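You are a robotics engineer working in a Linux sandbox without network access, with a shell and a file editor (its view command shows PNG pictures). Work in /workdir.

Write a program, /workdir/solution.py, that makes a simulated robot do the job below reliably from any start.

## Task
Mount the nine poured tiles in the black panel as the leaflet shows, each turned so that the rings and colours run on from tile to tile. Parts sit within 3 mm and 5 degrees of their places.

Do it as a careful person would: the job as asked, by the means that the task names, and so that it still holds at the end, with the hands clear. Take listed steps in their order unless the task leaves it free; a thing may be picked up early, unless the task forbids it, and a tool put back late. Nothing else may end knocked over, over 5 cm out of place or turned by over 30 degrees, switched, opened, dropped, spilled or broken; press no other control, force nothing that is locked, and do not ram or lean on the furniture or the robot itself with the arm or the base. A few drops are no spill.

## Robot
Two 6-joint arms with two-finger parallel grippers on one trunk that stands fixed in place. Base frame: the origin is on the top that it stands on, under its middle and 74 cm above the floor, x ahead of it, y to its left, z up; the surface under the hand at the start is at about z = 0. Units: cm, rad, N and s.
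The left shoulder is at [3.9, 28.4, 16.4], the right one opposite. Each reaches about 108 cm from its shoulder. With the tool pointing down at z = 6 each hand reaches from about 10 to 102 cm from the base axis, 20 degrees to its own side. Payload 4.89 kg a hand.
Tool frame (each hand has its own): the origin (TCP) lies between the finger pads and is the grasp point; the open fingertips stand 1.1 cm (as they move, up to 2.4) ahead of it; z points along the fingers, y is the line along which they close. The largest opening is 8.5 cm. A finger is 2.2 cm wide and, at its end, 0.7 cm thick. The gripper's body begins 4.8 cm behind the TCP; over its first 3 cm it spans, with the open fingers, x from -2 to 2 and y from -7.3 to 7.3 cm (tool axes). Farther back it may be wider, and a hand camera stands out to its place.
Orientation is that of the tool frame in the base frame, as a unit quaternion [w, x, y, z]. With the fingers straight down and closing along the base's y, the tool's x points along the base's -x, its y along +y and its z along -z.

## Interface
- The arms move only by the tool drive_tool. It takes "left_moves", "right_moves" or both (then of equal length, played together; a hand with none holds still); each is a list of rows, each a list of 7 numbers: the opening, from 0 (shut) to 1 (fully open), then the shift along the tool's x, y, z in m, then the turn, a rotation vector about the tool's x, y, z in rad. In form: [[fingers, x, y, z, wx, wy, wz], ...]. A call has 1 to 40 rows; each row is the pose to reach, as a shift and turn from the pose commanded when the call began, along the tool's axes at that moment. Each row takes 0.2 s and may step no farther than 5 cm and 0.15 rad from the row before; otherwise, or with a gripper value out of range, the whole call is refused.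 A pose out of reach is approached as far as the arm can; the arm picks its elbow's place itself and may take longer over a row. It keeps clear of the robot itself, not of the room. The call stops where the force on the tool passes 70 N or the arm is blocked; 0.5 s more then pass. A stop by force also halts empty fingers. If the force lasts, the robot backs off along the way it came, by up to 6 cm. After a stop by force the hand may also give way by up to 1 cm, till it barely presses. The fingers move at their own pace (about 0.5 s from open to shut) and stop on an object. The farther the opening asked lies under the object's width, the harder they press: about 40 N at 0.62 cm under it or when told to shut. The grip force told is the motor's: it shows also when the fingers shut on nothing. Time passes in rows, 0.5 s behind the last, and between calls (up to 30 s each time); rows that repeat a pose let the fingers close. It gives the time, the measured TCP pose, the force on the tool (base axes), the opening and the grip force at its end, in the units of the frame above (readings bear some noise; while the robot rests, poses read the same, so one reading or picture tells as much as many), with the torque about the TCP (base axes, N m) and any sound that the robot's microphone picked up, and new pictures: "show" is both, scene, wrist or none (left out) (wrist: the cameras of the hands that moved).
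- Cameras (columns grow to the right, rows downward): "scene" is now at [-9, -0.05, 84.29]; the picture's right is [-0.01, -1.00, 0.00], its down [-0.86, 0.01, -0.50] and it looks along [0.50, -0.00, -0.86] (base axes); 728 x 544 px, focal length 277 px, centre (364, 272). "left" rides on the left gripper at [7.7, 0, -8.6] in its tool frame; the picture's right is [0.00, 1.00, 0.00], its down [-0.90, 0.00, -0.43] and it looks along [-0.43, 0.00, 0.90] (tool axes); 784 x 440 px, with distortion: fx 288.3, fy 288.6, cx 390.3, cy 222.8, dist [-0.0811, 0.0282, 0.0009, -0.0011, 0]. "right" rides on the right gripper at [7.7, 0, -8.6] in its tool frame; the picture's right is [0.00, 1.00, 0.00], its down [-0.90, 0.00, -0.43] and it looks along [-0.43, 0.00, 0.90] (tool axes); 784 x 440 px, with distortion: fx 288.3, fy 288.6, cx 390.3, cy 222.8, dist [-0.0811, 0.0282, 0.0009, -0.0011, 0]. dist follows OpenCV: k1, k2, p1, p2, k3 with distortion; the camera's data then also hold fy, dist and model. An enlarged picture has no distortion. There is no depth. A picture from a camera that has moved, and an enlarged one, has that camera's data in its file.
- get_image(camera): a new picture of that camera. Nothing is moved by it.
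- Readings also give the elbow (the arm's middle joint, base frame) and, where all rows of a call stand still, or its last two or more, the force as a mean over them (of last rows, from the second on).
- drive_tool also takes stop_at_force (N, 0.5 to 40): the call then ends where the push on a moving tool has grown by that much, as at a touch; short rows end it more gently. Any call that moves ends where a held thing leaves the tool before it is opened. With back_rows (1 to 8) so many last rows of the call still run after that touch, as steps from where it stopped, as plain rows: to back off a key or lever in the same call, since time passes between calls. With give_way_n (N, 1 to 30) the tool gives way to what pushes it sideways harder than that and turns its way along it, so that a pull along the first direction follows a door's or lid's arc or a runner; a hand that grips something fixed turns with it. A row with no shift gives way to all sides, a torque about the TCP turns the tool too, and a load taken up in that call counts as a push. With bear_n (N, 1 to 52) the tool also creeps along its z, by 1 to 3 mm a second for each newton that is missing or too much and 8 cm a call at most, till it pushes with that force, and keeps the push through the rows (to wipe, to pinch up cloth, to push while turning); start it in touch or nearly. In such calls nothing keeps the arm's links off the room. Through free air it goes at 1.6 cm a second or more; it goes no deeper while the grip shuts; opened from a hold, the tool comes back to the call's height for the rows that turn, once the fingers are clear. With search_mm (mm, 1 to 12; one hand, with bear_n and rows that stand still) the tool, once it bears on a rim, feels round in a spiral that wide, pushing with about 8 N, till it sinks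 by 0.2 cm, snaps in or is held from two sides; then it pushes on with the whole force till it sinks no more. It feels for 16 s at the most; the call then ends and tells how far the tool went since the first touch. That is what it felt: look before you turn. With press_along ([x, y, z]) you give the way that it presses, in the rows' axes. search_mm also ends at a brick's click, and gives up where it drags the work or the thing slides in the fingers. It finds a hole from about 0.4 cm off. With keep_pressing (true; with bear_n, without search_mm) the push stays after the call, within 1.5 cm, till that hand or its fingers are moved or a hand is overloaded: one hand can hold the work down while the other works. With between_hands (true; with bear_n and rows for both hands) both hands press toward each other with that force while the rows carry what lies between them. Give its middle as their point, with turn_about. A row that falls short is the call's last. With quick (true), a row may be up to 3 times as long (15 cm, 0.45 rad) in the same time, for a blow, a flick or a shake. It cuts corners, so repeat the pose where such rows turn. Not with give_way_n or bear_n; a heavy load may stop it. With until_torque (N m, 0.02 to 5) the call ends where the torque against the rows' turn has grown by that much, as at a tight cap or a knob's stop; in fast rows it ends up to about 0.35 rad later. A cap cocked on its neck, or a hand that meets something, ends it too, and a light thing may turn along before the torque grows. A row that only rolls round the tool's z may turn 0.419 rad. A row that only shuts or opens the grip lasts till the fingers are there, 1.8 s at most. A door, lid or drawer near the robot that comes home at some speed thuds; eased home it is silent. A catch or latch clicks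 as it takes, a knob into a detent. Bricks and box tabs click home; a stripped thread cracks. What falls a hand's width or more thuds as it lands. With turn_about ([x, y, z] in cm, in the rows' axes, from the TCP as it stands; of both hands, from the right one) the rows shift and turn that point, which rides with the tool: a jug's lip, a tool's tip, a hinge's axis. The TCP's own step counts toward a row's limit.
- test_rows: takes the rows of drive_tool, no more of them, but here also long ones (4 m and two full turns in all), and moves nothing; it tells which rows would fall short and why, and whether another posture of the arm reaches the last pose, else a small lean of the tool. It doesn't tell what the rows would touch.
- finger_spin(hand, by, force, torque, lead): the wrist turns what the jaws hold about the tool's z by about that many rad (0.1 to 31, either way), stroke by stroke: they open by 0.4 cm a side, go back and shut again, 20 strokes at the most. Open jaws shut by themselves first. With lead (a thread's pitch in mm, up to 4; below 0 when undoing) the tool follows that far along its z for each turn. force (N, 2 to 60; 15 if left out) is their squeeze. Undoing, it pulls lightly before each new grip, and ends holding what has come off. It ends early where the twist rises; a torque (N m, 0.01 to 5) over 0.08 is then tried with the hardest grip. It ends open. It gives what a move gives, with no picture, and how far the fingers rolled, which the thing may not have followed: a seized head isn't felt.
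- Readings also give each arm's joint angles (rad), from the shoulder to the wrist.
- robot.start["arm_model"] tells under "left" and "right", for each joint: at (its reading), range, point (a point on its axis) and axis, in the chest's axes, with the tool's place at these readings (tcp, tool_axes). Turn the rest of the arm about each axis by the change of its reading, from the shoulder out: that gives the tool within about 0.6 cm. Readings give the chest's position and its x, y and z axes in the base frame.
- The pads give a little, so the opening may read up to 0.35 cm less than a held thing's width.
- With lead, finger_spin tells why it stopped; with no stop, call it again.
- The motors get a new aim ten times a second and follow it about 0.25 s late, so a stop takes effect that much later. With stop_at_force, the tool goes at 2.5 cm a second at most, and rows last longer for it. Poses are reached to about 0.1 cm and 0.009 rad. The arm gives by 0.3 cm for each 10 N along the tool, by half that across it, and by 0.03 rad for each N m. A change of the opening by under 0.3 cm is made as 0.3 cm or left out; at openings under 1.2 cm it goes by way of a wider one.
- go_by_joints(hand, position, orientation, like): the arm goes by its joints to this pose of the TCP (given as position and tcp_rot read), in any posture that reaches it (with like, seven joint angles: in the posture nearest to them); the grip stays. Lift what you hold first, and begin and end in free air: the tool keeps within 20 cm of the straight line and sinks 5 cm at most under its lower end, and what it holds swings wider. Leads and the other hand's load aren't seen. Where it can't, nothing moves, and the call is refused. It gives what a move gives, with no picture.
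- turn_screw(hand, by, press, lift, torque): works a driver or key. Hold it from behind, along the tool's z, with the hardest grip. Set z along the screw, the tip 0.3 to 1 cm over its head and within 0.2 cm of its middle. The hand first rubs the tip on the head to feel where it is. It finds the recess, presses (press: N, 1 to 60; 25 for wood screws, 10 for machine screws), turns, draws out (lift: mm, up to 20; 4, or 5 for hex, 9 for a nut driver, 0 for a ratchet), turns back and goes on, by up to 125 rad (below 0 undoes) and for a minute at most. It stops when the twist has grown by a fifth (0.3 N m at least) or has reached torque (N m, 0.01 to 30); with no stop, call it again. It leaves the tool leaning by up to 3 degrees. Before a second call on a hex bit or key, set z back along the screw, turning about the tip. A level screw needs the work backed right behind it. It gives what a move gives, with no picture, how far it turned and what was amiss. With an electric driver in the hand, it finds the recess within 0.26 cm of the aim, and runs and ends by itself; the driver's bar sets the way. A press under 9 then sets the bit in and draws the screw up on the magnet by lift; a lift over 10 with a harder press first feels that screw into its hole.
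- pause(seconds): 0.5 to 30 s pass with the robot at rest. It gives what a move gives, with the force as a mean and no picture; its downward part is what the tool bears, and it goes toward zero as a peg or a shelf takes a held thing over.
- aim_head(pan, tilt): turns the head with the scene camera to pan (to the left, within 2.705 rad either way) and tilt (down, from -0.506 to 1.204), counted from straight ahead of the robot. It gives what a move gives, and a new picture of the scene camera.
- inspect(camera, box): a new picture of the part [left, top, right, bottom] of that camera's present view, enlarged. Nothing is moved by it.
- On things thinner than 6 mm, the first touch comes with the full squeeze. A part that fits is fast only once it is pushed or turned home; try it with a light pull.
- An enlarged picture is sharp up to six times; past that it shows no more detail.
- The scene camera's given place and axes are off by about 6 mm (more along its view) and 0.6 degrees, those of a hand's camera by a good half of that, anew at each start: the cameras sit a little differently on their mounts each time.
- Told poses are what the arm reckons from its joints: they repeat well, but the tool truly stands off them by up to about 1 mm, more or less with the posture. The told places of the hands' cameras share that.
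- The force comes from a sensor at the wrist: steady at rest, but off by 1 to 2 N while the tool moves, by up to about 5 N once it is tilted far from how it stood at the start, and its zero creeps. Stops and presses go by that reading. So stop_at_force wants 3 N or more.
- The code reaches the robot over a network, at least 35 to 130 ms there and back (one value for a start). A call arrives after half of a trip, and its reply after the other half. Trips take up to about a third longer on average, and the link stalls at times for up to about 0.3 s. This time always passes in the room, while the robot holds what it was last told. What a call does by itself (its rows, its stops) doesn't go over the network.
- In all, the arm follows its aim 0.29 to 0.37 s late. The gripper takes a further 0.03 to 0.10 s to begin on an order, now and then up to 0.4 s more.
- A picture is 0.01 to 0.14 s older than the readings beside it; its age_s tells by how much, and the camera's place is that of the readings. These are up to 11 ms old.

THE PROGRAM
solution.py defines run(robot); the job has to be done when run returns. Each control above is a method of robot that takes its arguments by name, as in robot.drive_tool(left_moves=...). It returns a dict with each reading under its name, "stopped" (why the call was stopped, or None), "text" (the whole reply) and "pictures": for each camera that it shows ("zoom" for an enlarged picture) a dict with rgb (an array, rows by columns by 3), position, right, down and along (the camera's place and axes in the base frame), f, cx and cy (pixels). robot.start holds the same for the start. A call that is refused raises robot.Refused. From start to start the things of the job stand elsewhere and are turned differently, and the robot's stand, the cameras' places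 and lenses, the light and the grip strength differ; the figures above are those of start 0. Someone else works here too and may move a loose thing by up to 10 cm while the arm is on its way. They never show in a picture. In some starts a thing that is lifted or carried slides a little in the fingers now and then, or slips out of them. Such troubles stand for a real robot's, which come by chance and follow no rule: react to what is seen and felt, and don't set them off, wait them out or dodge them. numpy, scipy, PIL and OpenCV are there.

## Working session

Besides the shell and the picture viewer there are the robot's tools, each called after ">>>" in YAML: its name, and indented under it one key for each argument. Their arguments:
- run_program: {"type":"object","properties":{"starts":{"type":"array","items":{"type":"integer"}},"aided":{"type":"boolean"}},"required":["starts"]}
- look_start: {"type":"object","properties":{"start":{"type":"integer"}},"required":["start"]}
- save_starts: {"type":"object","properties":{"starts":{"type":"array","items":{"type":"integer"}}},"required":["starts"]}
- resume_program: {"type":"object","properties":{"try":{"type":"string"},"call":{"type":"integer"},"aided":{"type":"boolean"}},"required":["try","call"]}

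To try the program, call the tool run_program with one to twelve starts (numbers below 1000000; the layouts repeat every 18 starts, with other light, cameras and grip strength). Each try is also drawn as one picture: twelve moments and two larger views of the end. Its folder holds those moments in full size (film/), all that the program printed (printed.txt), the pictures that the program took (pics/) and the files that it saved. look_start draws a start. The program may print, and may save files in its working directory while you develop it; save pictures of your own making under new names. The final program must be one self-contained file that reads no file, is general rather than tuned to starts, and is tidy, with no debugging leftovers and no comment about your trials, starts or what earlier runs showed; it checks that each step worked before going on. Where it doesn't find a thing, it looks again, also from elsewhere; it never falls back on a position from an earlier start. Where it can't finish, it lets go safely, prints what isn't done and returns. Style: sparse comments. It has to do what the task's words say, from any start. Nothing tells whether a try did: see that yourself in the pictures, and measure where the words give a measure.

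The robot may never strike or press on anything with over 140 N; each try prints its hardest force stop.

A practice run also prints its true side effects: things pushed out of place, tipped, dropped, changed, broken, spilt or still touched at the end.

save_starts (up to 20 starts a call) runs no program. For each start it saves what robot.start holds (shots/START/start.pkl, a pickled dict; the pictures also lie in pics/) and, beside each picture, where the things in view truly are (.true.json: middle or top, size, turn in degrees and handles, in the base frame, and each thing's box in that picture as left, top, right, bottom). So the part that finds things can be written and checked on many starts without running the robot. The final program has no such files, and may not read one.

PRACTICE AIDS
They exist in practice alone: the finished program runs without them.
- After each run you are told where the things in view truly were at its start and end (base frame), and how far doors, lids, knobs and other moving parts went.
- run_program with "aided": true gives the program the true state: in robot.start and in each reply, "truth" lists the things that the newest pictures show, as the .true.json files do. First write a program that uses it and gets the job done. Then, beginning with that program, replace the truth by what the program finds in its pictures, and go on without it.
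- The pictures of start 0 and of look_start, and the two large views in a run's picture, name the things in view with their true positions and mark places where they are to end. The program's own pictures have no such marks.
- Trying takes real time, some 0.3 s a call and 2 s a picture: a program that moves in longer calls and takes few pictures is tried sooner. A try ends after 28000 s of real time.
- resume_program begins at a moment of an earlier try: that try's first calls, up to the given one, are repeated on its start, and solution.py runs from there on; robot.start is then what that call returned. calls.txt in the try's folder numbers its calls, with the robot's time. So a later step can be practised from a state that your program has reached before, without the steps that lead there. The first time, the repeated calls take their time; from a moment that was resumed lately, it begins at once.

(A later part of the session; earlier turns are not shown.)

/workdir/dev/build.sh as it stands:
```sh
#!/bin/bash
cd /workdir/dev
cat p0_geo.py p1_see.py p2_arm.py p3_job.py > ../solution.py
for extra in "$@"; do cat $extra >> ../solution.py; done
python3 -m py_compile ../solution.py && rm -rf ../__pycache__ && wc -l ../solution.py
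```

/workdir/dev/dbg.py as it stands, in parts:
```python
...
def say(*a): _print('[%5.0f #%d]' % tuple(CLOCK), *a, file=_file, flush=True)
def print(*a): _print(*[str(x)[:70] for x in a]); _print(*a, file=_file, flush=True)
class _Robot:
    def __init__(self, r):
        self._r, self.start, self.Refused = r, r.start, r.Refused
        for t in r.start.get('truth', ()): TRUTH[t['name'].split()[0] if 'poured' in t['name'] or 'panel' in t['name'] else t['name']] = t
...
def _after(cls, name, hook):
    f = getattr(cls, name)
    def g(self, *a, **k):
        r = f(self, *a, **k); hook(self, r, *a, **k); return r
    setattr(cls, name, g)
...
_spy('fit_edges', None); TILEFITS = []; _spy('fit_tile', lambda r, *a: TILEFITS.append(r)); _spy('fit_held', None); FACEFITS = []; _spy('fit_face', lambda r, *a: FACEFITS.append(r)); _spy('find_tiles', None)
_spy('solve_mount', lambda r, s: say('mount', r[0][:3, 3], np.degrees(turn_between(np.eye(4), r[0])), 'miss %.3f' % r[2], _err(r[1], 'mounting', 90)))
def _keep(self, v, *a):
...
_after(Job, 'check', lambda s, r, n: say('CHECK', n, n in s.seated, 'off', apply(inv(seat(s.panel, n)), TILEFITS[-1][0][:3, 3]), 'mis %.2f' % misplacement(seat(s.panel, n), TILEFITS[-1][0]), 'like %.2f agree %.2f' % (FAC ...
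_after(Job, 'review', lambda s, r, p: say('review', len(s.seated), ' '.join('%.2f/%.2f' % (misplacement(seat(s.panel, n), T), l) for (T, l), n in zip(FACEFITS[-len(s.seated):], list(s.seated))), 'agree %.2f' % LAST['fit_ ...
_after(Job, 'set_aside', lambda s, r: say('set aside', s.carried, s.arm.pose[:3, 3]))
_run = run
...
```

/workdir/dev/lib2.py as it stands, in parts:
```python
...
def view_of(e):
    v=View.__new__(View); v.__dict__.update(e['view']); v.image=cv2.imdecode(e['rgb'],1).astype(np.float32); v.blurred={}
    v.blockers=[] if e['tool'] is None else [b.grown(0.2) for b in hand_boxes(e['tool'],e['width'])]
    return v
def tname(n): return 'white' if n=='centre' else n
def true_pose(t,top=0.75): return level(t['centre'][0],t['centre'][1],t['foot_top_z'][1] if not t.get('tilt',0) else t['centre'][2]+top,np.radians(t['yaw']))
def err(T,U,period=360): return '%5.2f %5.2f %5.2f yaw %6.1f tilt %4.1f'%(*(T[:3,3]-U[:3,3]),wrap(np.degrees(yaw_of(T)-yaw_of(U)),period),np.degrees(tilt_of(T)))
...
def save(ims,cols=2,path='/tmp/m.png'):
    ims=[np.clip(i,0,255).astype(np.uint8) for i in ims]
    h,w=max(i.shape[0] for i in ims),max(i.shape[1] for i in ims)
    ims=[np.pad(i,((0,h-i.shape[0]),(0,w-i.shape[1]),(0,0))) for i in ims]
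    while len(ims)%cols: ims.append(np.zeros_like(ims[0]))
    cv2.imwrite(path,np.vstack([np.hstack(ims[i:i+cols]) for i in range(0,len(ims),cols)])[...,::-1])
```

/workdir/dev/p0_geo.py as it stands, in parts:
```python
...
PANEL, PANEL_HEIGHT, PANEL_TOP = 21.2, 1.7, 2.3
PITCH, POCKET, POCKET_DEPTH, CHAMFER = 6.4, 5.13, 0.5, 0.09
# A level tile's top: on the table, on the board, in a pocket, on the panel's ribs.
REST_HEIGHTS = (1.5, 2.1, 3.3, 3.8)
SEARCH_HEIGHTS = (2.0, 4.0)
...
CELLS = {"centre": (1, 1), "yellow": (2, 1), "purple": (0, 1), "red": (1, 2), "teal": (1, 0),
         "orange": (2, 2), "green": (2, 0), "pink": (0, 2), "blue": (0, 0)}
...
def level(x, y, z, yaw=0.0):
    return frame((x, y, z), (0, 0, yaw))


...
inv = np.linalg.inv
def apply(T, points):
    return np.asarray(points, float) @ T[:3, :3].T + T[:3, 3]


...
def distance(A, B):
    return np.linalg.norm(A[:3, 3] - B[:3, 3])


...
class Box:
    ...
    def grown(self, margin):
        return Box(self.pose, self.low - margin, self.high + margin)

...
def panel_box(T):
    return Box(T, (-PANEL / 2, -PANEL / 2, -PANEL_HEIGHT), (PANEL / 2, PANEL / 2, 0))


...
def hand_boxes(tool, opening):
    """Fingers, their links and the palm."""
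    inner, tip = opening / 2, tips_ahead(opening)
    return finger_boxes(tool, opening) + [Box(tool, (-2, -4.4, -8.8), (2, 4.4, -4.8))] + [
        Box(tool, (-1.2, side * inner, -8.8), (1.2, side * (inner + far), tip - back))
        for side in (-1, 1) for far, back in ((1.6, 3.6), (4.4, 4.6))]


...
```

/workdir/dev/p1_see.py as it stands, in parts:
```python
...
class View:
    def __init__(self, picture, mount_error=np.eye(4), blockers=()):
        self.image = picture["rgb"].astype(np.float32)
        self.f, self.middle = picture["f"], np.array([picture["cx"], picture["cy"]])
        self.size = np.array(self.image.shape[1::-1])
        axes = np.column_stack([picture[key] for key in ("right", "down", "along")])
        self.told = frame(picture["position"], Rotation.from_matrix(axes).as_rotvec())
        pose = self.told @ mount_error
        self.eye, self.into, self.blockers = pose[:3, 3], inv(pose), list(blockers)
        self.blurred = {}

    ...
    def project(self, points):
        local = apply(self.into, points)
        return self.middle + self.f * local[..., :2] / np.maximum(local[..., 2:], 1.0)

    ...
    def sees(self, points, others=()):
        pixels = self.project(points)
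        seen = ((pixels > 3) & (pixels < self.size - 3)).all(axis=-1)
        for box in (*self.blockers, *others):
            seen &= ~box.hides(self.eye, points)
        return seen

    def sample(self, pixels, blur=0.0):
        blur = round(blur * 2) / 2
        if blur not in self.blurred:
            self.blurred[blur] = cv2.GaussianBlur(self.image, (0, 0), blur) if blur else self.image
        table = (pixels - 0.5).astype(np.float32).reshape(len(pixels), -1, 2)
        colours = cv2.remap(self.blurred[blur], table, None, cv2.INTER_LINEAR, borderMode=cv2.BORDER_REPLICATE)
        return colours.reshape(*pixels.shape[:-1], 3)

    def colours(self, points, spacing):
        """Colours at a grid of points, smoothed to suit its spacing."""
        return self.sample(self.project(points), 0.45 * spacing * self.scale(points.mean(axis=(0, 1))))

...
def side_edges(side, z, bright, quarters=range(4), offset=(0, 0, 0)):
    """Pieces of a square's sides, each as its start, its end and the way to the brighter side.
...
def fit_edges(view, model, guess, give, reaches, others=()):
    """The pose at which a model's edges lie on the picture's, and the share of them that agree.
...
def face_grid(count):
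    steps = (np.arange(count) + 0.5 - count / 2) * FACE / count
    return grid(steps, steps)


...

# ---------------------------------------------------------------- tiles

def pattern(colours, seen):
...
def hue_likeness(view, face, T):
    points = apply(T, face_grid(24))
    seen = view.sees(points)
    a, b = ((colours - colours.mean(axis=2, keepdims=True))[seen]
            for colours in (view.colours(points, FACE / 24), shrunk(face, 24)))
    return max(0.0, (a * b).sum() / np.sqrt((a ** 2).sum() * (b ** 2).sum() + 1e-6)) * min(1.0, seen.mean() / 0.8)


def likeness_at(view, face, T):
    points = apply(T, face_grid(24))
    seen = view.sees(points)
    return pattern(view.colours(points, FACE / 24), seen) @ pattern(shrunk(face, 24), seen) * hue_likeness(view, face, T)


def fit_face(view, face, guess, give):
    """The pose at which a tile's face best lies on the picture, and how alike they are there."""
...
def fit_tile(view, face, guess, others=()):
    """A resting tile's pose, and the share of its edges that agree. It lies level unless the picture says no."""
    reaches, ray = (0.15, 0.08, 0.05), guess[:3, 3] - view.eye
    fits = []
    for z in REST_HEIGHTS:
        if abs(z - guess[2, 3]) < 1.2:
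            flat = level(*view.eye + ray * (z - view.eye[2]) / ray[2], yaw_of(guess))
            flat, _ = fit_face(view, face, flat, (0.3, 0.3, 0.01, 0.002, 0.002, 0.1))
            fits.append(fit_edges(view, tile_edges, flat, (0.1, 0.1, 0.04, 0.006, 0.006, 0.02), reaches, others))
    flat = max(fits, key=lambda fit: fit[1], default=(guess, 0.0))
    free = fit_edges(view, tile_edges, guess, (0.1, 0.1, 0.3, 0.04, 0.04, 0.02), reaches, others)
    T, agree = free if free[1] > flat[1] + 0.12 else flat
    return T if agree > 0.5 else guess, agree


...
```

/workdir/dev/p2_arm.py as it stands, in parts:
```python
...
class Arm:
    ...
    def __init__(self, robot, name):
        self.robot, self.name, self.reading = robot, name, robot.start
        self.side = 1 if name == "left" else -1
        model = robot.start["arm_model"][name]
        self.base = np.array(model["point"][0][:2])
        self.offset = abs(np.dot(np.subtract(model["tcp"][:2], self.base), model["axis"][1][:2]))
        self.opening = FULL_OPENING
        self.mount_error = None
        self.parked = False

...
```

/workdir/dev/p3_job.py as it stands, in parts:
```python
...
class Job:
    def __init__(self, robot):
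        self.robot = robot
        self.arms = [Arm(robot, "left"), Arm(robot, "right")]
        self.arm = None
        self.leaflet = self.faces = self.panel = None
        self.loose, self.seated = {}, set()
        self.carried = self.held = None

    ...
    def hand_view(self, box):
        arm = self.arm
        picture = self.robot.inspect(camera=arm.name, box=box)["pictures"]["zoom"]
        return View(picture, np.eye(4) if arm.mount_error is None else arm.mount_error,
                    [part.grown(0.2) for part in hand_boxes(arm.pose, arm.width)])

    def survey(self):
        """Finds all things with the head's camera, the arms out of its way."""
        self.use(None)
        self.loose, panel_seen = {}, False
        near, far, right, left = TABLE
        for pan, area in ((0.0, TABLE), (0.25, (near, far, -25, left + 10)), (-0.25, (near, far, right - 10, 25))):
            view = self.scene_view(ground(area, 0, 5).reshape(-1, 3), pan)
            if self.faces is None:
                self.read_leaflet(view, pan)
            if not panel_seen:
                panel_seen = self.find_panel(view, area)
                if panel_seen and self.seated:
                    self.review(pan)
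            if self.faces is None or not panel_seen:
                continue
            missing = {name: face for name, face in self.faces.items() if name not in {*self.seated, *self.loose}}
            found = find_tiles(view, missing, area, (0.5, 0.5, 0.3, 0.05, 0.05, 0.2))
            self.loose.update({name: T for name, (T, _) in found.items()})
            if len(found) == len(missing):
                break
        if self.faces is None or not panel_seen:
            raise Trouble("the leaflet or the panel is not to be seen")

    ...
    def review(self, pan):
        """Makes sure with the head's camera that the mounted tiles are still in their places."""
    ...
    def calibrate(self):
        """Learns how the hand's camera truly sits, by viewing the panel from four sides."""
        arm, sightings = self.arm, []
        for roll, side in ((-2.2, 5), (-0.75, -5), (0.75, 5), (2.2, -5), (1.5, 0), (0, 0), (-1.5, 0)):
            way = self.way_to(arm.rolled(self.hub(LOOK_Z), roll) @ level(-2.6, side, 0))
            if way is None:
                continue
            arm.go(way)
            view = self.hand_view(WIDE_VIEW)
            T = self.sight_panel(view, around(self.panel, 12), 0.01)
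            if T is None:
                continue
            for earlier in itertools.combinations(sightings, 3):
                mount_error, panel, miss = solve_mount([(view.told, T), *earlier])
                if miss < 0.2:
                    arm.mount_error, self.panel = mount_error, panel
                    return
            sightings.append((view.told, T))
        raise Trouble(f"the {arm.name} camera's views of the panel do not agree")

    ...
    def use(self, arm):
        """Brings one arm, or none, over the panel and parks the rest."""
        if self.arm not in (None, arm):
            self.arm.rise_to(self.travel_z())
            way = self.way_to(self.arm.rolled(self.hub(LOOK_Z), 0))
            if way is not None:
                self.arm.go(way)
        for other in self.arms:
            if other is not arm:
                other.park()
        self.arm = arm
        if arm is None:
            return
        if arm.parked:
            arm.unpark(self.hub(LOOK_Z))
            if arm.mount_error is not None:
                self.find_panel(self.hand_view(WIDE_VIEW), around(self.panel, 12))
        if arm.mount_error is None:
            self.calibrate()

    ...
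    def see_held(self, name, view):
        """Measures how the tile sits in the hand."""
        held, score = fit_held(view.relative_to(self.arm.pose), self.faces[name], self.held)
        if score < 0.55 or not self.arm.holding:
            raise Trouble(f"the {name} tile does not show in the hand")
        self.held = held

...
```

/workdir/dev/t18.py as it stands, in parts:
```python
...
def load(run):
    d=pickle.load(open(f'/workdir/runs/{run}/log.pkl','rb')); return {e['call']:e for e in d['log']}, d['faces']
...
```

```bash
cd /workdir; python3 dev/summ.py 015 | cut -c1-165 | grep -v "guarded\|All nine\|STOP" | head -70
```

```text
== 015_start10
   [   66 #32] look centre err(-0.19 0.06 -0.12 yaw -0.5 tilt 8.0/8) {'centre': 0.89, 'green': 0.96} agree 0.98
   [  116 #62]   held [ 0.1  -0.01  1.24] [-0.17  0.37  0.11] score 0.71 err(-0.08 -0.02 -0.05 yaw -0.2 tilt 0.5/0) w 5.0
   [  146 #82]   held [ 0.01 -0.01  1.9 ] [ 0.1   1.46 -0.23] score 0.94 err(-0.11 0.00 -0.10 yaw -0.3 tilt 1.7/2) w 5.0
   [  148 #85]   held [-0.01 -0.01  1.93] [ 0.22  2.07 -0.27] score 0.96 err(-0.14 0.01 -0.13 yaw -0.3 tilt 0.4/0) w 5.0
   [  384 #239] review 9 0.05/0.97 0.07/0.97 0.04/0.97 0.04/0.98 0.05/0.98 0.04/0.98 0.05/0.97 0.05/0.98 0.03/0.97 agree 0.80
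   shown 6 noway 5 {'surv': 0.93, 'miss': 0.038, 'held': 0.71, 'pan': 0.96, 'mis': 0.09, 'like': 0.88} [  384 #239] cpu 30
== 015_start11
   the centre tile does not show in the hand
   [   93 #42] set aside centre [ 26.93 -13.91   3.33]
   [   96 #46] look centre err(-0.13 0.19 -0.04 yaw 0.5 tilt 0.2/0) {'centre': 0.74} agree 1.00
   the centre tile does not show in the hand
   [  127 #61] set aside centre [ 26.92 -13.98   3.29]
   the centre tile does not show in the hand
   [  161 #80] set aside centre [ 26.91 -13.84   3.28]
   [  164 #84] look centre err(-0.21 0.08 -0.06 yaw -0.1 tilt 0.2/0) {'centre': 0.73} agree 0.94
   the centre tile does not show in the hand
   [  195 #99] set aside centre [ 26.95 -13.93   3.32]
   shown 92 noway 0 {'surv': 0.9, 'miss': 0.052, 'held': 0.66, 'pan': 0.96, 'mis': 17.96, 'like': 0.66} [  996 #521] cpu 114
== 015_start13
   [  159 #87] look red NOT FOUND {} agree 0.00
   the red tile is not where it was
   the left arm did not arrive: stopped in row 2 (left hand): the held thing left the tool; the commanded pose is now the measured one
   [  244 #147] plan orange left open 6.4 room -0.08 cost 2.65 roll -0.72 held [-0.   -0.    1.39] lean [-0. -0. -0.] way 2
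   the orange tile is in its place already
   [  265 #161]   held [0.12 0.02 1.88] [ 0.2   2.82 -0.21] score 0.98 err(-0.01 -0.05 -0.05 yaw -0.1 tilt 2.8/3) w 5.0
   [  267 #164]   held [0.09 0.02 1.89] [ 0.14  3.25 -0.26] score 0.98 err(-0.00 -0.12 0.02 yaw -0.2 tilt 0.9/1) w 5.0
   [  399 #237] review 9 0.06/0.97 0.04/0.98 0.08/0.97 0.06/0.98 0.08/0.97 0.06/0.97 0.03/0.97 0.05/0.98 0.06/0.98 agree 0.82
   shown 10 noway 0 {'surv': 0.94, 'miss': 0.022, 'held': 0.77, 'pan': 0.79, 'mis': 0.08, 'like': 0.82} [  399 #237] cpu 38
== 015_start14
   the left arm did not arrive: stopped in row 7 (left hand): the held thing left the tool; the commanded pose is now the measured one
   [   80 #37] look centre err(-0.13 -0.17 -0.56 yaw 0.1 tilt 0.2/0) {'centre': 0.97, 'orange': 0.97, 'purple': 0.97} agree 0.98
   [  168 #91]   held [-0.3   0.03  1.89] [ 0.04 -2.86  0.  ] score 0.90 err(-0.08 0.02 -0.04 yaw -0.1 tilt 2.9/3) w 4.99
   [  170 #94]   held [-0.24  0.03  1.85] [ 0.1  -2.14 -0.05] score 0.77 err(-0.05 0.01 -0.07 yaw 0.3 tilt 0.5/0) w 4.99
   [  256 #152]   held [ 0.06 -0.06  1.79] [-0.42  0.77  0.19] score 0.90 err(0.02 0.03 -0.08 yaw 0.6 tilt 1.0/1) w 4.99
   [  258 #155]   held [ 0.05 -0.08  1.81] [0.   0.76 0.  ] score 0.94 err(0.01 0.02 -0.05 yaw 0.5 tilt 0.6/1) w 4.99
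   the left arm did not arrive: stopped in row 20 (left hand): the held thing left the tool; the commanded pose is now the measured one
   [  312 #193] look pink err(0.02 0.05 -0.25 yaw 0.6 tilt 2.1/0) {'pink': 0.97} agree 1.00
   [  315 #196] look pink err(0.12 0.37 -0.72 yaw -0.3 tilt 6.1/0) {'pink': 0.96} agree 0.79
   [  315 #197] plan pink left open 6.4 room 0.20 cost 1.84 roll 1.50 held [0.   0.   1.59] lean [ 0.02 -0.1   0.  ] way 1
   the left arm did not arrive: stopped in row 4 (left hand): the held thing left the tool; the commanded pose is now the measured one
   shown 16 noway 0 {'surv': 0.94, 'miss': 0.044, 'held': 0.77, 'pan': 0.96, 'mis': 0.1, 'like': 0.87} [  439 #271] cpu 40
== 015_start16
   [  397 #236] review 9 0.07/0.96 0.06/0.98 0.06/0.98 0.06/0.97 0.06/0.98 0.08/0.97 0.04/0.97 0.05/0.97 0.01/0.98 agree 0.86
   shown 2 noway 0 {'surv': 0.87, 'miss': 0.034, 'held': 0.79, 'pan': 0.9, 'mis': 0.08, 'like': 0.81} [  397 #236] cpu 29
== 015_start17
   the fingers did not close on the sides of the purple tile
   [  456 #265] review 9 0.04/0.97 0.01/0.98 0.03/0.98 0.05/0.98 0.08/0.97 0.08/0.97 0.06/0.97 0.07/0.98 0.04/0.98 agree 0.80
   shown 3 noway 0 {'surv': 0.92, 'miss': 0.016, 'held': 0.81, 'pan': 0.99, 'mis': 0.09, 'like': 0.83} [  456 #265] cpu 31
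== 015_start2
   [  109 #57]   held [ 0.13 -0.03  1.76] [ 0.78  1.17 -0.43] score 0.98 err(0.06 0.01 -0.09 yaw -0.1 tilt 1.4/2) w 5.0
   [  111 #60]   held [ 0.16 -0.01  1.77] [ 0.78  1.32 -0.32] score 1.00 err(0.11 0.02 -0.09 yaw -0.1 tilt 0.2/1) w 5.0
   [  138 #77]   held [-0.05  0.03  1.98] [0.08 0.47 0.04] score 0.83 err(0.10 0.02 -0.09 yaw 0.0 tilt 0.7/1) w 5.0
   [  140 #80]   held [-0.05 -0.    1.99] [-0.11  0.21  0.32] score 0.83 err(0.08 0.09 -0.05 yaw 0.2 tilt 0.2/0) w 5.0
   [  319 #196]   held [-0.   -0.02  1.75] [0.09 0.16 0.06] score 0.88 err(0.05 -0.02 -0.03 yaw -0.1 tilt 0.3/0) w 5.0
   [  320 #199]   held [-0.   -0.04  1.71] [-0.05  0.19  0.14] score 0.92 err(0.04 0.01 -0.05 yaw 0.1 tilt 0.2/0) w 5.0
   the right arm did not arrive: stopped in row 6 (right hand): the held thing left the tool; the commanded pose is now the measured one
   [  390 #244] review 9 0.03/0.97 0.08/0.98 0.05/0.98 0.06/0.97 0.01/0.98 0.05/0.97 0.06/0.97 0.03/0.98 0.05/0.97 agree 0.80
   shown 10 noway 0 {'surv': 0.89, 'miss': 0.037, 'held': 0.83, 'pan': 0.95, 'mis': 0.08, 'like': 0.91} [  390 #244] cpu 31
```

>>> look_start:
  start: 14

```text
time_s: 0.0
left_position: [52.39, 20.17, 31.07]
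left_tcp_rot: [0.0, -0.001, 1.0, 0.0]
left_wrist_force: [0.0, 0.0, 0.0]
left_moment: [0.0, 0.0, 0.0]
left_grip_width: 8.51
left_grasp_force: 0.1
left_joint angles: [0.176, 0.01, 0.0, 1.653, 1.663, 1.571, 0.178]
left_elbow: [6.34, 41.19, 58.88]
right_position: [64.01, -30.05, 29.08]
right_tcp_rot: [0.0, 0.0, 1.0, 0.0]
right_wrist_force: [0.0, 0.0, 0.0]
right_moment: [0.0, 0.0, 0.0]
right_grip_width: 8.51
right_grasp_force: 0.1
right_joint angles: [-0.026, 0.208, 0.0, 1.484, 1.691, 1.571, -0.026]
right_elbow: [14.8, -41.49, 57.99]
chest position: [0.01, -0.0, 16.39]
chest axes: [[1.0, 0.0004, 0.0], [-0.0004, 1.0, 0.0], [0.0, 0.0, 1.0]]
head pan, tilt: [0.093, 1.028]
pictures: runs/016_start14/pics/000_scene.png, runs/016_start14/pics/000_right.png, runs/016_start14/pics/000_left.png
```

View /workdir/runs/016_start14/pics/000_scene.png

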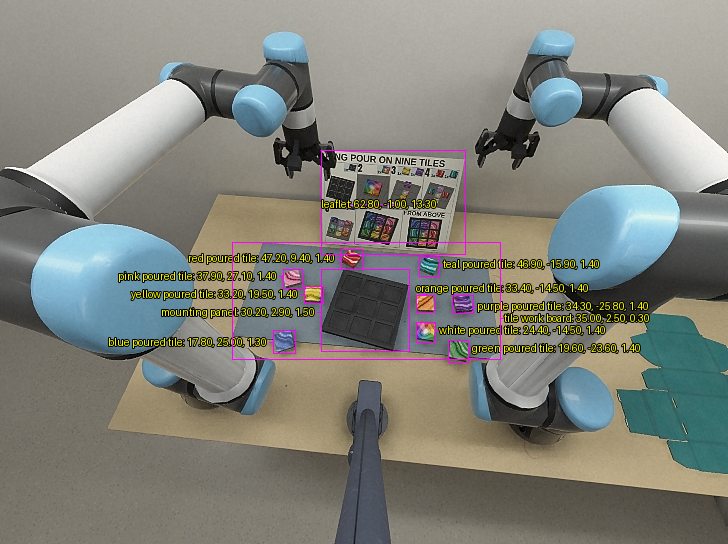

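```bash
cd /workdir; grep -v "guarded None\|plan " runs/015_start11/debug.txt | cut -c1-175 | sed -n '1,12p;26,36p'; echo; grep -n "pink" runs/015_start11/debug.txt | grep -v "plan \|survey" | cut -c1-170 | head -8;  python3 - <<'E'
import json
for s in range(18):
    t=json.load(open(f'/workdir/shots/{s}/pics/000_scene.true.json'))
    t=t if isinstance(t,list) else t.get('things',t)
    print(s,[round(x['yaw']) for x in t if 'panel' in x['name']],end='; ')
E
```

```text
[   19 #8] survey [] panel err(1.11 0.50 0.03 yaw 0.6 tilt 0.1/0) centre(11,-5,1.9)0.92 yellow(30,22,2.1)0.94 purple(34,-27,2.0)0.96 red(39,22,2.1)0.96 teal(44,-15,2.0)0.95 or
[   54 #23] mount [-0.17 -0.22 -0.4 ] [ 0.4  -0.21  0.34] miss 0.052 err(-0.20 0.09 0.00 yaw 0.0 tilt 0.0/0)
[   61 #27] look centre err(-0.11 0.03 -0.06 yaw -0.0 tilt 0.1/0) {'centre': 0.74} agree 0.92
the centre tile does not show in the hand
[   92 #41]   guarded stopped in row 13 (left hand): the force on the tool changed by as much as was asked; the commanded pose now l z 3.34 F [0.5, 0.1, 1.2] w 5.01
[   93 #42] set aside centre [ 26.93 -13.91   3.33]
[   96 #46] look centre err(-0.13 0.19 -0.04 yaw 0.5 tilt 0.2/0) {'centre': 0.74} agree 1.00
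the centre tile does not show in the hand
[  126 #60]   guarded stopped in row 12 (left hand): the force on the tool changed by as much as was asked; the commanded pose now l z 3.3 F [-0.5, -0.2, 0.6] w 5.01
[  127 #61] set aside centre [ 26.92 -13.98   3.29]
[  130 #65] look centre err(-0.18 0.14 -0.04 yaw -0.1 tilt 0.2/0) {'centre': 0.73} agree 0.98
the centre tile does not show in the hand
[  299 #145]   held [ 0.01 -0.1   1.32] [ 0.02  0.51 -0.19] score 0.70 err(-0.11 0.07 -0.08 yaw -0.4 tilt 0.9/1) w 5.01
[  299 #145]   panel err(-0.17 0.10 0.01 yaw 0.0 tilt 0.2/0) agree 1.00
[  301 #148]   held [ 0.09 -0.07  1.29] [ 0.14  0.29 -0.14] score 0.66 err(-0.09 0.11 -0.04 yaw 0.2 tilt 0.6/0) w 5.01
[  301 #148]   panel err(-0.16 0.11 0.02 yaw 0.0 tilt 0.2/0) agree 0.96
[  309 #153]   panel err(-0.18 0.11 0.02 yaw 0.0 tilt 0.2/0) agree 1.00
[  309 #153] CHECK centre False off [10.54 15.66 -1.25] mis 17.96 like 0.66 agree 1.00 err(15.49 -10.42 -1.27 yaw -41.7 tilt 0.1/0)
[  310 #155] look centre NOT FOUND {'orange': 0.89} agree 0.00
[  329 #161] survey [] panel err(1.11 0.50 0.01 yaw 0.6 tilt 0.1/0) centre(29,5,2.1)0.97 yellow(30,22,2.1)0.94 purple(34,-27,2.1)0.96 red(39,22,2.1)0.96 teal(44,-15,2.0)0.95 o
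[  349 #168] look centre err(-0.24 0.06 0.02 yaw 0.2 tilt 0.0/0) {'centre': 0.79} agree 0.94
the centre tile is in its place already
[  353 #171] look yellow err(-0.18 0.06 -0.04 yaw 0.1 tilt 0.3/0) {'yellow': 0.85, 'red': 0.91} agree 0.88

134:[  530 #297] look pink NOT FOUND {} agree 0.00
135:the pink tile is not where it was
136:[  532 #299] look pink NOT FOUND {} agree 0.00
140:[  572 #315] look pink NOT FOUND {} agree 0.00
141:the pink tile is not where it was
142:[  575 #317] look pink NOT FOUND {} agree 0.00
146:[  608 #332] look pink NOT FOUND {} agree 0.00
147:the pink tile is not where it was
0 [174]; 1 [-90]; 2 [-90]; 3 [-90]; 4 [-9]; 5 [-90]; 6 [-88]; 7 [-92]; 8 [-90]; 9 [-90]; 10 [-90]; 11 [-90]; 12 [-92]; 13 [-88]; 14 [-11]; 15 [91]; 16 [-90]; 17 [-90]; 
```

```bash
cd /workdir/dev; cat > t20.py <<'E'
from lib2 import *
L,F=load('015_start11'); ims=[]
for c,n in ((27,'centre'),(36,'centre'),(171,'yellow'),(297,'pink')):
    c=min(L,key=lambda k:abs(k-c)); e=L[c]; v=view_of(e); U=true_pose(e['truth'][tname(n)])
    T,l=fit_face(v,F[n],U,(0.3,0.3,0.1,0.02,0.02,0.1))
    print(c,n,l,hue_likeness(v,F[n],T))
    im=cv2.resize(v.image,None,fx=.6,fy=.6); a=v.colours(apply(T,face_grid(36)),.1)
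    im[:108,:108]=cv2.resize(a,(108,108)); im[:108,108:216]=cv2.resize(F[n],(108,108))
    ims.append(im)
save(ims)
E
python3 t20.py
```

```text
27 centre 0.74107397 0.76549196
36 centre 0.47559583 0.6084828
171 yellow 0.8560652 0.91745335
297 pink 0.5525532 0.5781074
```

View /tmp/m.png

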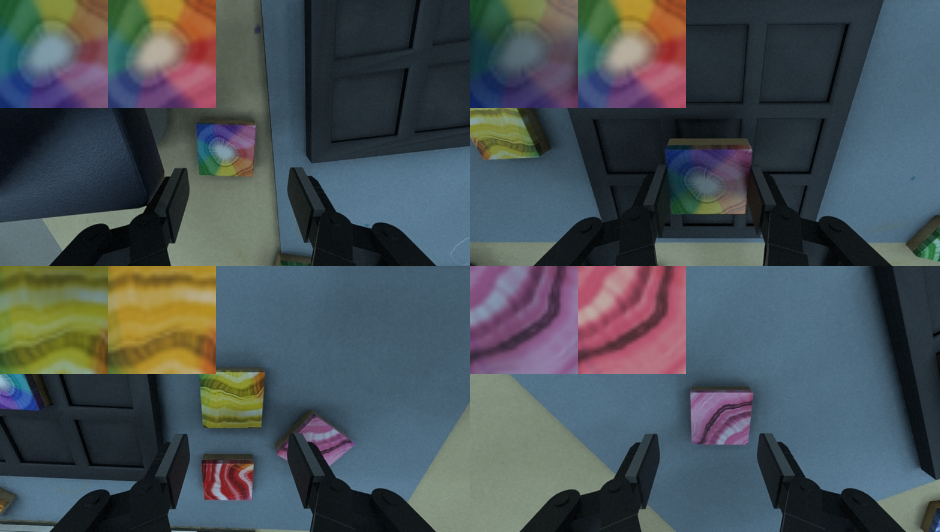

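```bash
cd /workdir/dev; cat > t21.py <<'E'
from lib2 import *
import os
def ground_colour(v,P):
    pts=apply(P,np.vstack([side_edges(PANEL+d,-PANEL_HEIGHT,(0,0,0))[:,0] for d in (3,5,7)]))
    pts=pts[v.sees(pts,[panel_box(P)])]
    return np.median(v.sample(v.project(pts[None]),1.0)[0],axis=0)
for run in sorted(glob.glob('/workdir/runs/01[2-5]*/log.pkl')):
    d=pickle.load(open(run,'rb')); L=d['log']; F=d['faces']
    t=L[3]['truth']['mounting']; P=level(*t['centre'][:2],2.3,np.radians(t['yaw']))
    ref=ground_colour(view_of(L[0]),P); gain={}; res={}
    for e in L:
        if e['tool'] is None: continue
        v=view_of(e); key=tuple(np.round((inv(v.told)@inv(v.into))[:3,3],3))
        if e['tool'][2,3]>15 and not any(key): last=ground_colour(v,P); continue
        if key not in gain: gain[key]=ref/last
        if e['tool'][2,3]>12: continue
        ns=[(np.linalg.norm(np.subtract(e['truth'][tname(n)]['centre'][:2],e['tool'][:2,3])),n) for n in CELLS if 'foot_top_z' in e['truth'].get(tname(n),{})]
        dd,n=min(ns)
        if dd>3: continue
        U=true_pose(e['truth'][tname(n)]); 
        T,l=fit_face(v,F[n],U,(0.3,0.3,0.1,0.02,0.02,0.1))
        g=gain[key]; row=[l]
        for gg in (g/g.mean(),g):
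            w=view_of(e); w.image=w.image*gg; row.append(likeness_at(w,F[n],T))
        row.append(hue_likeness(w,F[n],T))
        res.setdefault(key,[]).append(row)
    print(run.split('/')[-2][:11].ljust(11),ref.astype(int),' | '.join('%s min %s'%(gain[k],np.min(r,axis=0)) for k,r in res.items()))
E
OMP_NUM_THREADS=1 python3 t21.py
```

```text
012_start0  [ 92 108 123] [1.03 1.07 1.09] min [0.76 0.76 0.76 0.97] | [1.01 1.06 1.07] min [0.78 0.78 0.78 0.96]
012_start1  [102 117 122] [1.15 1.15 1.14] min [0.72 0.72 0.72 0.95] | [0.99 1.05 1.1 ] min [0.74 0.74 0.74 0.95]
012_start8  [129 128 122] [1.1  1.06 1.05] min [0.81 0.8  0.81 0.98] | [1.19 1.15 1.11] min [0.67 0.66 0.66 0.94]
013_start12 [96 92 92] [1.25 1.2  1.23] min [0.72 0.71 0.72 0.92]
013_start15 [116 130 135] [1.07 1.18 1.2 ] min [0.75 0.77 0.77 0.98] | [1.06 1.1  1.08] min [0.72 0.72 0.72 0.95]
013_start2  [ 87  95 100] [0.96 0.93 0.91] min [0.77 0.77 0.77 0.97]
013_start3  [103 117 128] [1.17 1.19 1.18] min [0.71 0.71 0.71 0.96]
013_start4  [121 117 114] [0.88 0.83 0.81] min [0.71 0.71 0.71 0.96] | [0.96 0.95 0.95] min [0.81 0.81 0.81 0.94]
013_start5  [122 136 142] [1.14 1.13 1.13] min [0.69 0.69 0.69 0.95]
014_start12 [97 92 91] [1.26 1.2  1.23] min [0.72 0.71 0.72 0.91] | [0.92 0.96 1.05] min [0.73 0.77 0.77 0.96]
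014_start2  [87 95 99] [0.95 0.93 0.91] min [0.75 0.75 0.75 0.97]
014_start5  [123 136 143] [1.14 1.13 1.13] min [0.66 0.66 0.66 0.96] | [0.84 0.85 0.87] min [0.78 0.78 0.78 0.95]
014_start6  [109 115 116] [1.19 1.27 1.31] min [0.74 0.74 0.75 0.98] | [1.15 1.14 1.13] min [0.77 0.78 0.78 0.96]
014_start7  [126 131 129] [1.06 1.01 0.98] min [0.83 0.83 0.83 0.97] | [1.11 1.12 1.08] min [0.75 0.75 0.75 0.96]
014_start9  [94 94 85] [0.97 0.93 0.89] min [0.67 0.67 0.67 0.94] | [1.09 1.08 1.05] min [0.77 0.76 0.77 0.92]
015_start10 [109 118 122] [1.08 0.99 1.01] min [0.75 0.77 0.77 0.96] | [1.13 1.14 1.19] min [0.79 0.79 0.79 0.98]
015_start11 [121 128 129] [1.76 1.37 1.2 ] min [0.46 0.68 0.69 0.95]
015_start13 [123 128 126] [1.07 1.12 1.12] min [0.62 0.62 0.63 0.94] | [1.14 1.24 1.31] min [0.69 0.71 0.71 0.96]
015_start14 [118 128 129] [1.07 1.06 1.02] min [0.75 0.75 0.75 0.96] | [1.18 1.1  1.07] min [0.8  0.8  0.8  0.95]
015_start16 [133 140 136] [1.3  1.28 1.23] min [0.67 0.67 0.67 0.95] | [1.24 1.15 1.06] min [0.76 0.75 0.76 0.96]
015_start17 [127 127 128] [1.01 1.   1.01] min [0.71 0.71 0.71 0.95] | [1.14 1.11 1.13] min [0.71 0.71 0.71 0.94]
015_start2  [ 87  95 100] [0.96 0.93 0.91] min [0.77 0.77 0.77 0.96] | [0.89 0.92 0.97] min [0.76 0.76 0.76 0.98]
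```

```bash
cd /workdir/dev; grep -A12 "#193\]" ../runs/015_start14/debug.txt | cut -c1-150; cat > t22.py <<'E'
from lib2 import *
ims=[]
for run,c,n in (('015_start14',193,'pink'),('015_start14',196,'pink'),('015_start13',146,'orange'),('014_start6',238,'blue')):
    L,F=load(run); c=min(L,key=lambda k:abs(k-c)); e=L[c]; v=view_of(e); t=e['truth'][tname(n)]; print(c,t['centre'],t['foot_top_z'],t['tilt'])
    ims.append(cv2.resize(v.image,None,fx=.65,fy=.65))
save(ims)
E
python3 t22.py
```

```text
[  312 #193] look pink err(0.02 0.05 -0.25 yaw 0.6 tilt 2.1/0) {'pink': 0.97} agree 1.00
[  312 #194] plan pink left open 6.4 room 0.43 cost 0.75 roll 1.52 held [0.   0.   1.39] lean [-0.02 -0.03 -0.  ] way 2
[  315 #196] look pink err(0.12 0.37 -0.72 yaw -0.3 tilt 6.1/0) {'pink': 0.96} agree 0.79
[  315 #197] plan pink left open 6.4 room 0.20 cost 1.84 roll 1.50 held [0.   0.   1.59] lean [ 0.02 -0.1   0.  ] way 1
[  321 #200]   guarded None z 5.64 F [0.3, 0.3, 0.6] w 6.45
[  324 #202] STOP/SOUND drive_tool stopped in row 4 (left hand): the held thing left the tool; the commanded pose is now the measured one []
the left arm did not arrive: stopped in row 4 (left hand): the held thing left the tool; the commanded pose is now the measured one
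[  326 #204] look pink err(-0.02 0.07 -0.11 yaw 0.2 tilt 0.7/0) {'pink': 0.97} agree 1.00
[  326 #205] plan pink left open 6.4 room 0.67 cost 0.73 roll 1.53 held [-0.   -0.    1.39] lean [ 0.   -0.01  0.  ] way 1
[  328 #207] look pink err(-0.06 0.04 -0.03 yaw 0.1 tilt 0.5/0) {'pink': 0.96} agree 1.00
[  328 #208] plan pink left open 6.4 room 0.75 cost 0.73 roll 1.53 held [-0.    0.    1.39] lean [ 0.01 -0.01  0.  ] way 1
[  336 #211]   guarded None z 6.19 F [-0.3, -0.5, -0.2] w 6.45
[  340 #216]   held [-0.04  0.09  1.4 ] [0.31 0.06 0.23] score 1.00 err(0.00 0.05 -0.07 yaw 0.1 tilt 0.8/0) w 4.99
193 [36.1, 1.8, 4.1] [3.3, 4.8] 0
196 [36.1, 1.8, 4.1] [3.3, 4.8] 0
146 [24.3, 2.4, 2.6] [1.8, 3.3] 0
238 [33.6, 9.4, 2.4] [0.6, 4.2] 19
```

View /tmp/m.png

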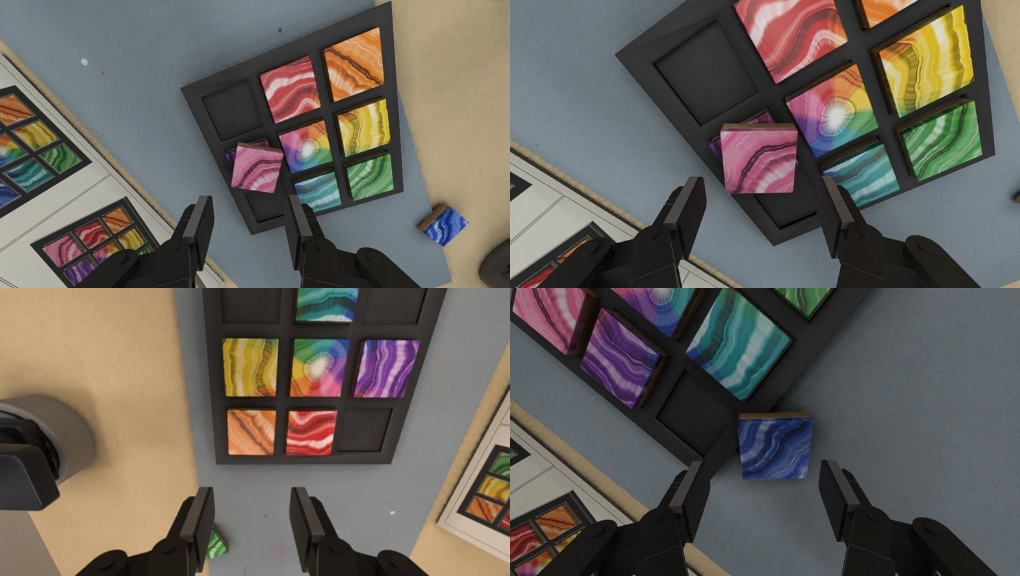

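>>> save_starts:
  starts: [100,101,102,103,104,105,106,107,108,109,110,111,112,113,114,115,116,117,118,119]

```text
shots/100: start.pkl, pics/000_scene.true.json, pics/000_right.true.json, pics/000_left.true.json
shots/101: start.pkl, pics/000_scene.true.json, pics/000_right.true.json, pics/000_left.true.json
shots/102: start.pkl, pics/000_scene.true.json, pics/000_right.true.json, pics/000_left.true.json
shots/103: start.pkl, pics/000_scene.true.json, pics/000_right.true.json, pics/000_left.true.json
shots/104: start.pkl, pics/000_scene.true.json, pics/000_right.true.json, pics/000_left.true.json
shots/105: start.pkl, pics/000_scene.true.json, pics/000_right.true.json, pics/000_left.true.json
shots/106: start.pkl, pics/000_scene.true.json, pics/000_right.true.json, pics/000_left.true.json
shots/107: start.pkl, pics/000_scene.true.json, pics/000_right.true.json, pics/000_left.true.json
shots/108: start.pkl, pics/000_scene.true.json, pics/000_right.true.json, pics/000_left.true.json
shots/109: start.pkl, pics/000_scene.true.json, pics/000_right.true.json, pics/000_left.true.json
shots/110: start.pkl, pics/000_scene.true.json, pics/000_right.true.json, pics/000_left.true.json
shots/111: start.pkl, pics/000_scene.true.json, pics/000_right.true.json, pics/000_left.true.json
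shots/112: start.pkl, pics/000_scene.true.json, pics/000_right.true.json, pics/000_left.true.json
shots/113: start.pkl, pics/000_scene.true.json, pics/000_right.true.json, pics/000_left.true.json
shots/114: start.pkl, pics/000_scene.true.json, pics/000_right.true.json, pics/000_left.true.json
shots/115: start.pkl, pics/000_scene.true.json, pics/000_right.true.json, pics/000_left.true.json
shots/116: start.pkl, pics/000_scene.true.json, pics/000_right.true.json, pics/000_left.true.json
shots/117: start.pkl, pics/000_scene.true.json, pics/000_right.true.json, pics/000_left.true.json
shots/118: start.pkl, pics/000_scene.true.json, pics/000_right.true.json, pics/000_left.true.json
shots/119: start.pkl, pics/000_scene.true.json, pics/000_right.true.json, pics/000_left.true.json
```

```bash
cd /workdir/dev; python3 - <<'E'
s=open('p0_geo.py').read()
s=s.replace("# A level tile's top: on the table, on the board, in a pocket, on the panel's ribs.\nREST_HEIGHTS = (1.5, 2.1, 3.3, 3.8)","# A level tile's top: on the table, on the board, in a pocket, on the ribs, on a mounted tile.\nREST_HEIGHTS = (1.5, 2.1, 3.3, 3.8, 4.8)")
open('p0_geo.py','w').write(s)
s=open('p1_see.py').read()
s=s.replace('''    def __init__(self, picture, mount_error=np.eye(4), blockers=()):
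        self.image = picture["rgb"].astype(np.float32)
''','''    def __init__(self, picture, mount_error=np.eye(4), balance=1.0, blockers=()):
        self.image = (picture["rgb"] * balance).astype(np.float32)
''')
s=s.replace('''# ---------------------------------------------------------------- tiles
''','''def board_colour(view, panel):
    """The colour of the board round the panel."""
    rings = [side_edges(PANEL + margin, -PANEL_HEIGHT, (0, 0, 0))[:, 0] for margin in (3, 5, 7)]
    points = apply(panel, np.vstack(rings))
    return np.median(view.sample(view.project(points[view.sees(points, [panel_box(panel)])]), 1.0), axis=0)


# ---------------------------------------------------------------- tiles
''')
s=s.replace('''    flat = max(fits, key=lambda fit: fit[1], default=(guess, 0.0))
    free = fit_edges(view, tile_edges, guess, (0.1, 0.1, 0.3, 0.04, 0.04, 0.02), reaches, others)
''','''    free = fit_edges(view, tile_edges, guess, (0.1, 0.1, 0.3, 0.04, 0.04, 0.02), reaches, others)
    flat = max(fits, key=lambda fit: fit[1] - 0.05 * distance(fit[0], free[0]), default=(guess, 0.0))
''')
open('p1_see.py','w').write(s)
s=open('p2_arm.py').read()
s=s.replace("        self.mount_error = None\n        self.parked = False","        self.mount_error, self.balance = np.eye(4), np.ones(3)\n        self.calibrated = self.parked = False")
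open('p2_arm.py','w').write(s)
s=open('p3_job.py').read()
s=s.replace("self.leaflet = self.faces = self.panel = None","self.leaflet = self.faces = self.panel = self.board = None")
s=s.replace('''        return View(picture, np.eye(4) if arm.mount_error is None else arm.mount_error,
                    [part.grown(0.2) for part in hand_boxes(arm.pose, arm.width)])''','''        hand = [part.grown(0.2) for part in hand_boxes(arm.pose, arm.width)]
        return View(picture, arm.mount_error, arm.balance, hand)''')
s=s.replace('''                if panel_seen and self.seated:
                    self.review(pan)
''','''                if panel_seen:
                    self.board = board_colour(view, self.panel)
                    self.review(pan)
''')
s=s.replace('''        """Learns how the hand's camera truly sits, by viewing the panel from four sides."""
        arm, sightings = self.arm, []''','''        """Learns how the hand's camera truly sits and how it tints, by viewing the panel from four sides."""
        arm, sightings, colours = self.arm, [], []''')
s=s.replace('''            for earlier in itertools.combinations(sightings, 3):''','''            colours.append(board_colour(view, T))
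            for earlier in itertools.combinations(sightings, 3):''')
s=s.replace('''                    arm.mount_error, self.panel = mount_error, panel
''','''                    arm.mount_error, arm.balance = mount_error, self.board / np.median(colours, axis=0)
                    arm.calibrated, self.panel = True, panel
''')
s=s.replace("            if arm.mount_error is not None:\n","            if arm.calibrated:\n").replace("        if arm.mount_error is None:\n","        if not arm.calibrated:\n")
s=s.replace("if score < 0.55 or","if score < 0.45 or")
open('p3_job.py','w').write(s)
s=open('dbg.py').read()
s=s.replace("lambda s, r, p: say('review'","lambda s, r, p: s.seated and say('review'")
s=s.replace("_after(Job, 'set_aside'","_after(Job, 'calibrate', lambda s, r: say('balance', s.arm.name, s.arm.balance, s.board))\n_after(Job, 'set_aside'")
open('dbg.py','w').write(s)
E
./build.sh dbg.py
cat > t23.py <<'E'
import pickle,glob,numpy as np,cv2,sys
np.set_printoptions(precision=2,suppress=True)
rows=[]
for p in glob.glob('/workdir/shots/*/start.pkl'):
    s=pickle.load(open(p,'rb')); n=int(p.split('/')[-2])
    for c in ('scene','left','right'):
        im=s['pictures'][c]['rgb'].astype(np.float32); m=np.median(im.reshape(-1,3),0) if c=='scene' else im.reshape(-1,3).mean(0); g=im.mean(2)
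        hp=g-cv2.GaussianBlur(g,(0,0),1); noise=1.48*np.median(np.abs(hp))
        a=np.percentile(np.abs(cv2.GaussianBlur(g,(0,0),.6)-cv2.GaussianBlur(g,(0,0),1.2)),99.8); b=np.percentile(np.abs(cv2.GaussianBlur(g,(0,0),2)-cv2.GaussianBlur(g,(0,0),4)),99.8)
        rows.append((n,c,m.mean(),m[0]/m[2],noise/m.mean()*100,a/b,(im.max(2)>=254).mean()))
for cams in (('scene',),('left','right')):
    R=[r for r in rows if r[1] in cams]; print(cams,len(R))
    for i,k in enumerate(('bright','r/b','noise%','sharp','clip'),2):
        S=sorted(R,key=lambda r:r[i]); f=lambda r:'%d%s:%.2f'%(r[0],r[1][0],r[i])
        print('  ',k,*map(f,S[:3]),'| med %.2f |'%S[len(S)//2][i],*map(f,S[-3:]))
E
python3 t23.py
```

```text
1235 ../solution.py
('scene',) 38
   bright 9s:96.33 100s:100.67 12s:102.00 | med 126.33 | 113s:141.67 116s:146.00 112s:146.67
   r/b 112s:0.94 108s:0.96 0s:0.97 | med 1.13 | 9s:1.28 114s:1.28 100s:1.30
   noise% 116s:0.53 5s:0.55 17s:0.61 | med 1.09 | 1s:1.56 107s:1.61 115s:1.69
   sharp 0s:0.82 3s:0.82 6s:0.82 | med 1.04 | 103s:1.34 8s:1.35 110s:1.43
   clip 102s:0.00 9s:0.00 2s:0.00 | med 0.00 | 16s:0.02 108s:0.03 112s:0.06
('left', 'right') 76
   bright 12l:90.25 100r:90.36 105r:90.56 | med 110.49 | 116l:129.58 7l:133.38 5r:141.88
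   r/b 11l:0.82 108r:1.01 116l:1.02 | med 1.20 | 9r:1.39 13r:1.46 12r:1.61
   noise% 116l:0.48 13l:0.54 7l:0.54 | med 0.97 | 114l:1.86 17r:1.91 105r:2.30
   sharp 119l:0.38 117l:0.44 101l:0.46 | med 0.64 | 112r:0.81 0r:0.83 8r:0.87
   clip 3l:0.00 3r:0.00 108l:0.00 | med 0.00 | 7l:0.00 107l:0.00 15r:0.00
```

>>> save_starts:
  starts: [120,121,122,123,124,125,126,127,128,129,130,131,132,133,134,135,136,137,138,139]

```text
shots/120: start.pkl, pics/000_scene.true.json, pics/000_right.true.json, pics/000_left.true.json
shots/121: start.pkl, pics/000_scene.true.json, pics/000_right.true.json, pics/000_left.true.json
shots/122: start.pkl, pics/000_scene.true.json, pics/000_right.true.json, pics/000_left.true.json
shots/123: start.pkl, pics/000_scene.true.json, pics/000_right.true.json, pics/000_left.true.json
shots/124: start.pkl, pics/000_scene.true.json, pics/000_right.true.json, pics/000_left.true.json
shots/125: start.pkl, pics/000_scene.true.json, pics/000_right.true.json, pics/000_left.true.json
shots/126: start.pkl, pics/000_scene.true.json, pics/000_right.true.json, pics/000_left.true.json
shots/127: start.pkl, pics/000_scene.true.json, pics/000_right.true.json, pics/000_left.true.json
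shots/128: start.pkl, pics/000_scene.true.json, pics/000_right.true.json, pics/000_left.true.json
shots/129: start.pkl, pics/000_scene.true.json, pics/000_right.true.json, pics/000_left.true.json
shots/130: start.pkl, pics/000_scene.true.json, pics/000_right.true.json, pics/000_left.true.json
shots/131: start.pkl, pics/000_scene.true.json, pics/000_right.true.json, pics/000_left.true.json
shots/132: start.pkl, pics/000_scene.true.json, pics/000_right.true.json, pics/000_left.true.json
shots/133: start.pkl, pics/000_scene.true.json, pics/000_right.true.json, pics/000_left.true.json
shots/134: start.pkl, pics/000_scene.true.json, pics/000_right.true.json, pics/000_left.true.json
shots/135: start.pkl, pics/000_scene.true.json, pics/000_right.true.json, pics/000_left.true.json
shots/136: start.pkl, pics/000_scene.true.json, pics/000_right.true.json, pics/000_left.true.json
shots/137: start.pkl, pics/000_scene.true.json, pics/000_right.true.json, pics/000_left.true.json
shots/138: start.pkl, pics/000_scene.true.json, pics/000_right.true.json, pics/000_left.true.json
shots/139: start.pkl, pics/000_scene.true.json, pics/000_right.true.json, pics/000_left.true.json
```

>>> save_starts:
  starts: [140,141,142,143,144,145,146,147,148,149,150,151,152,153,154,155,156,157,158,159]

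```text
shots/140: start.pkl, pics/000_scene.true.json, pics/000_right.true.json, pics/000_left.true.json
shots/141: start.pkl, pics/000_scene.true.json, pics/000_right.true.json, pics/000_left.true.json
shots/142: start.pkl, pics/000_scene.true.json, pics/000_right.true.json, pics/000_left.true.json
shots/143: start.pkl, pics/000_scene.true.json, pics/000_right.true.json, pics/000_left.true.json
shots/144: start.pkl, pics/000_scene.true.json, pics/000_right.true.json, pics/000_left.true.json
shots/145: start.pkl, pics/000_scene.true.json, pics/000_right.true.json, pics/000_left.true.json
shots/146: start.pkl, pics/000_scene.true.json, pics/000_right.true.json, pics/000_left.true.json
shots/147: start.pkl, pics/000_scene.true.json, pics/000_right.true.json, pics/000_left.true.json
shots/148: start.pkl, pics/000_scene.true.json, pics/000_right.true.json, pics/000_left.true.json
shots/149: start.pkl, pics/000_scene.true.json, pics/000_right.true.json, pics/000_left.true.json
shots/150: start.pkl, pics/000_scene.true.json, pics/000_right.true.json, pics/000_left.true.json
shots/151: start.pkl, pics/000_scene.true.json, pics/000_right.true.json, pics/000_left.true.json
shots/152: start.pkl, pics/000_scene.true.json, pics/000_right.true.json, pics/000_left.true.json
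shots/153: start.pkl, pics/000_scene.true.json, pics/000_right.true.json, pics/000_left.true.json
shots/154: start.pkl, pics/000_scene.true.json, pics/000_right.true.json, pics/000_left.true.json
shots/155: start.pkl, pics/000_scene.true.json, pics/000_right.true.json, pics/000_left.true.json
shots/156: start.pkl, pics/000_scene.true.json, pics/000_right.true.json, pics/000_left.true.json
shots/157: start.pkl, pics/000_scene.true.json, pics/000_right.true.json, pics/000_left.true.json
shots/158: start.pkl, pics/000_scene.true.json, pics/000_right.true.json, pics/000_left.true.json
shots/159: start.pkl, pics/000_scene.true.json, pics/000_right.true.json, pics/000_left.true.json
```

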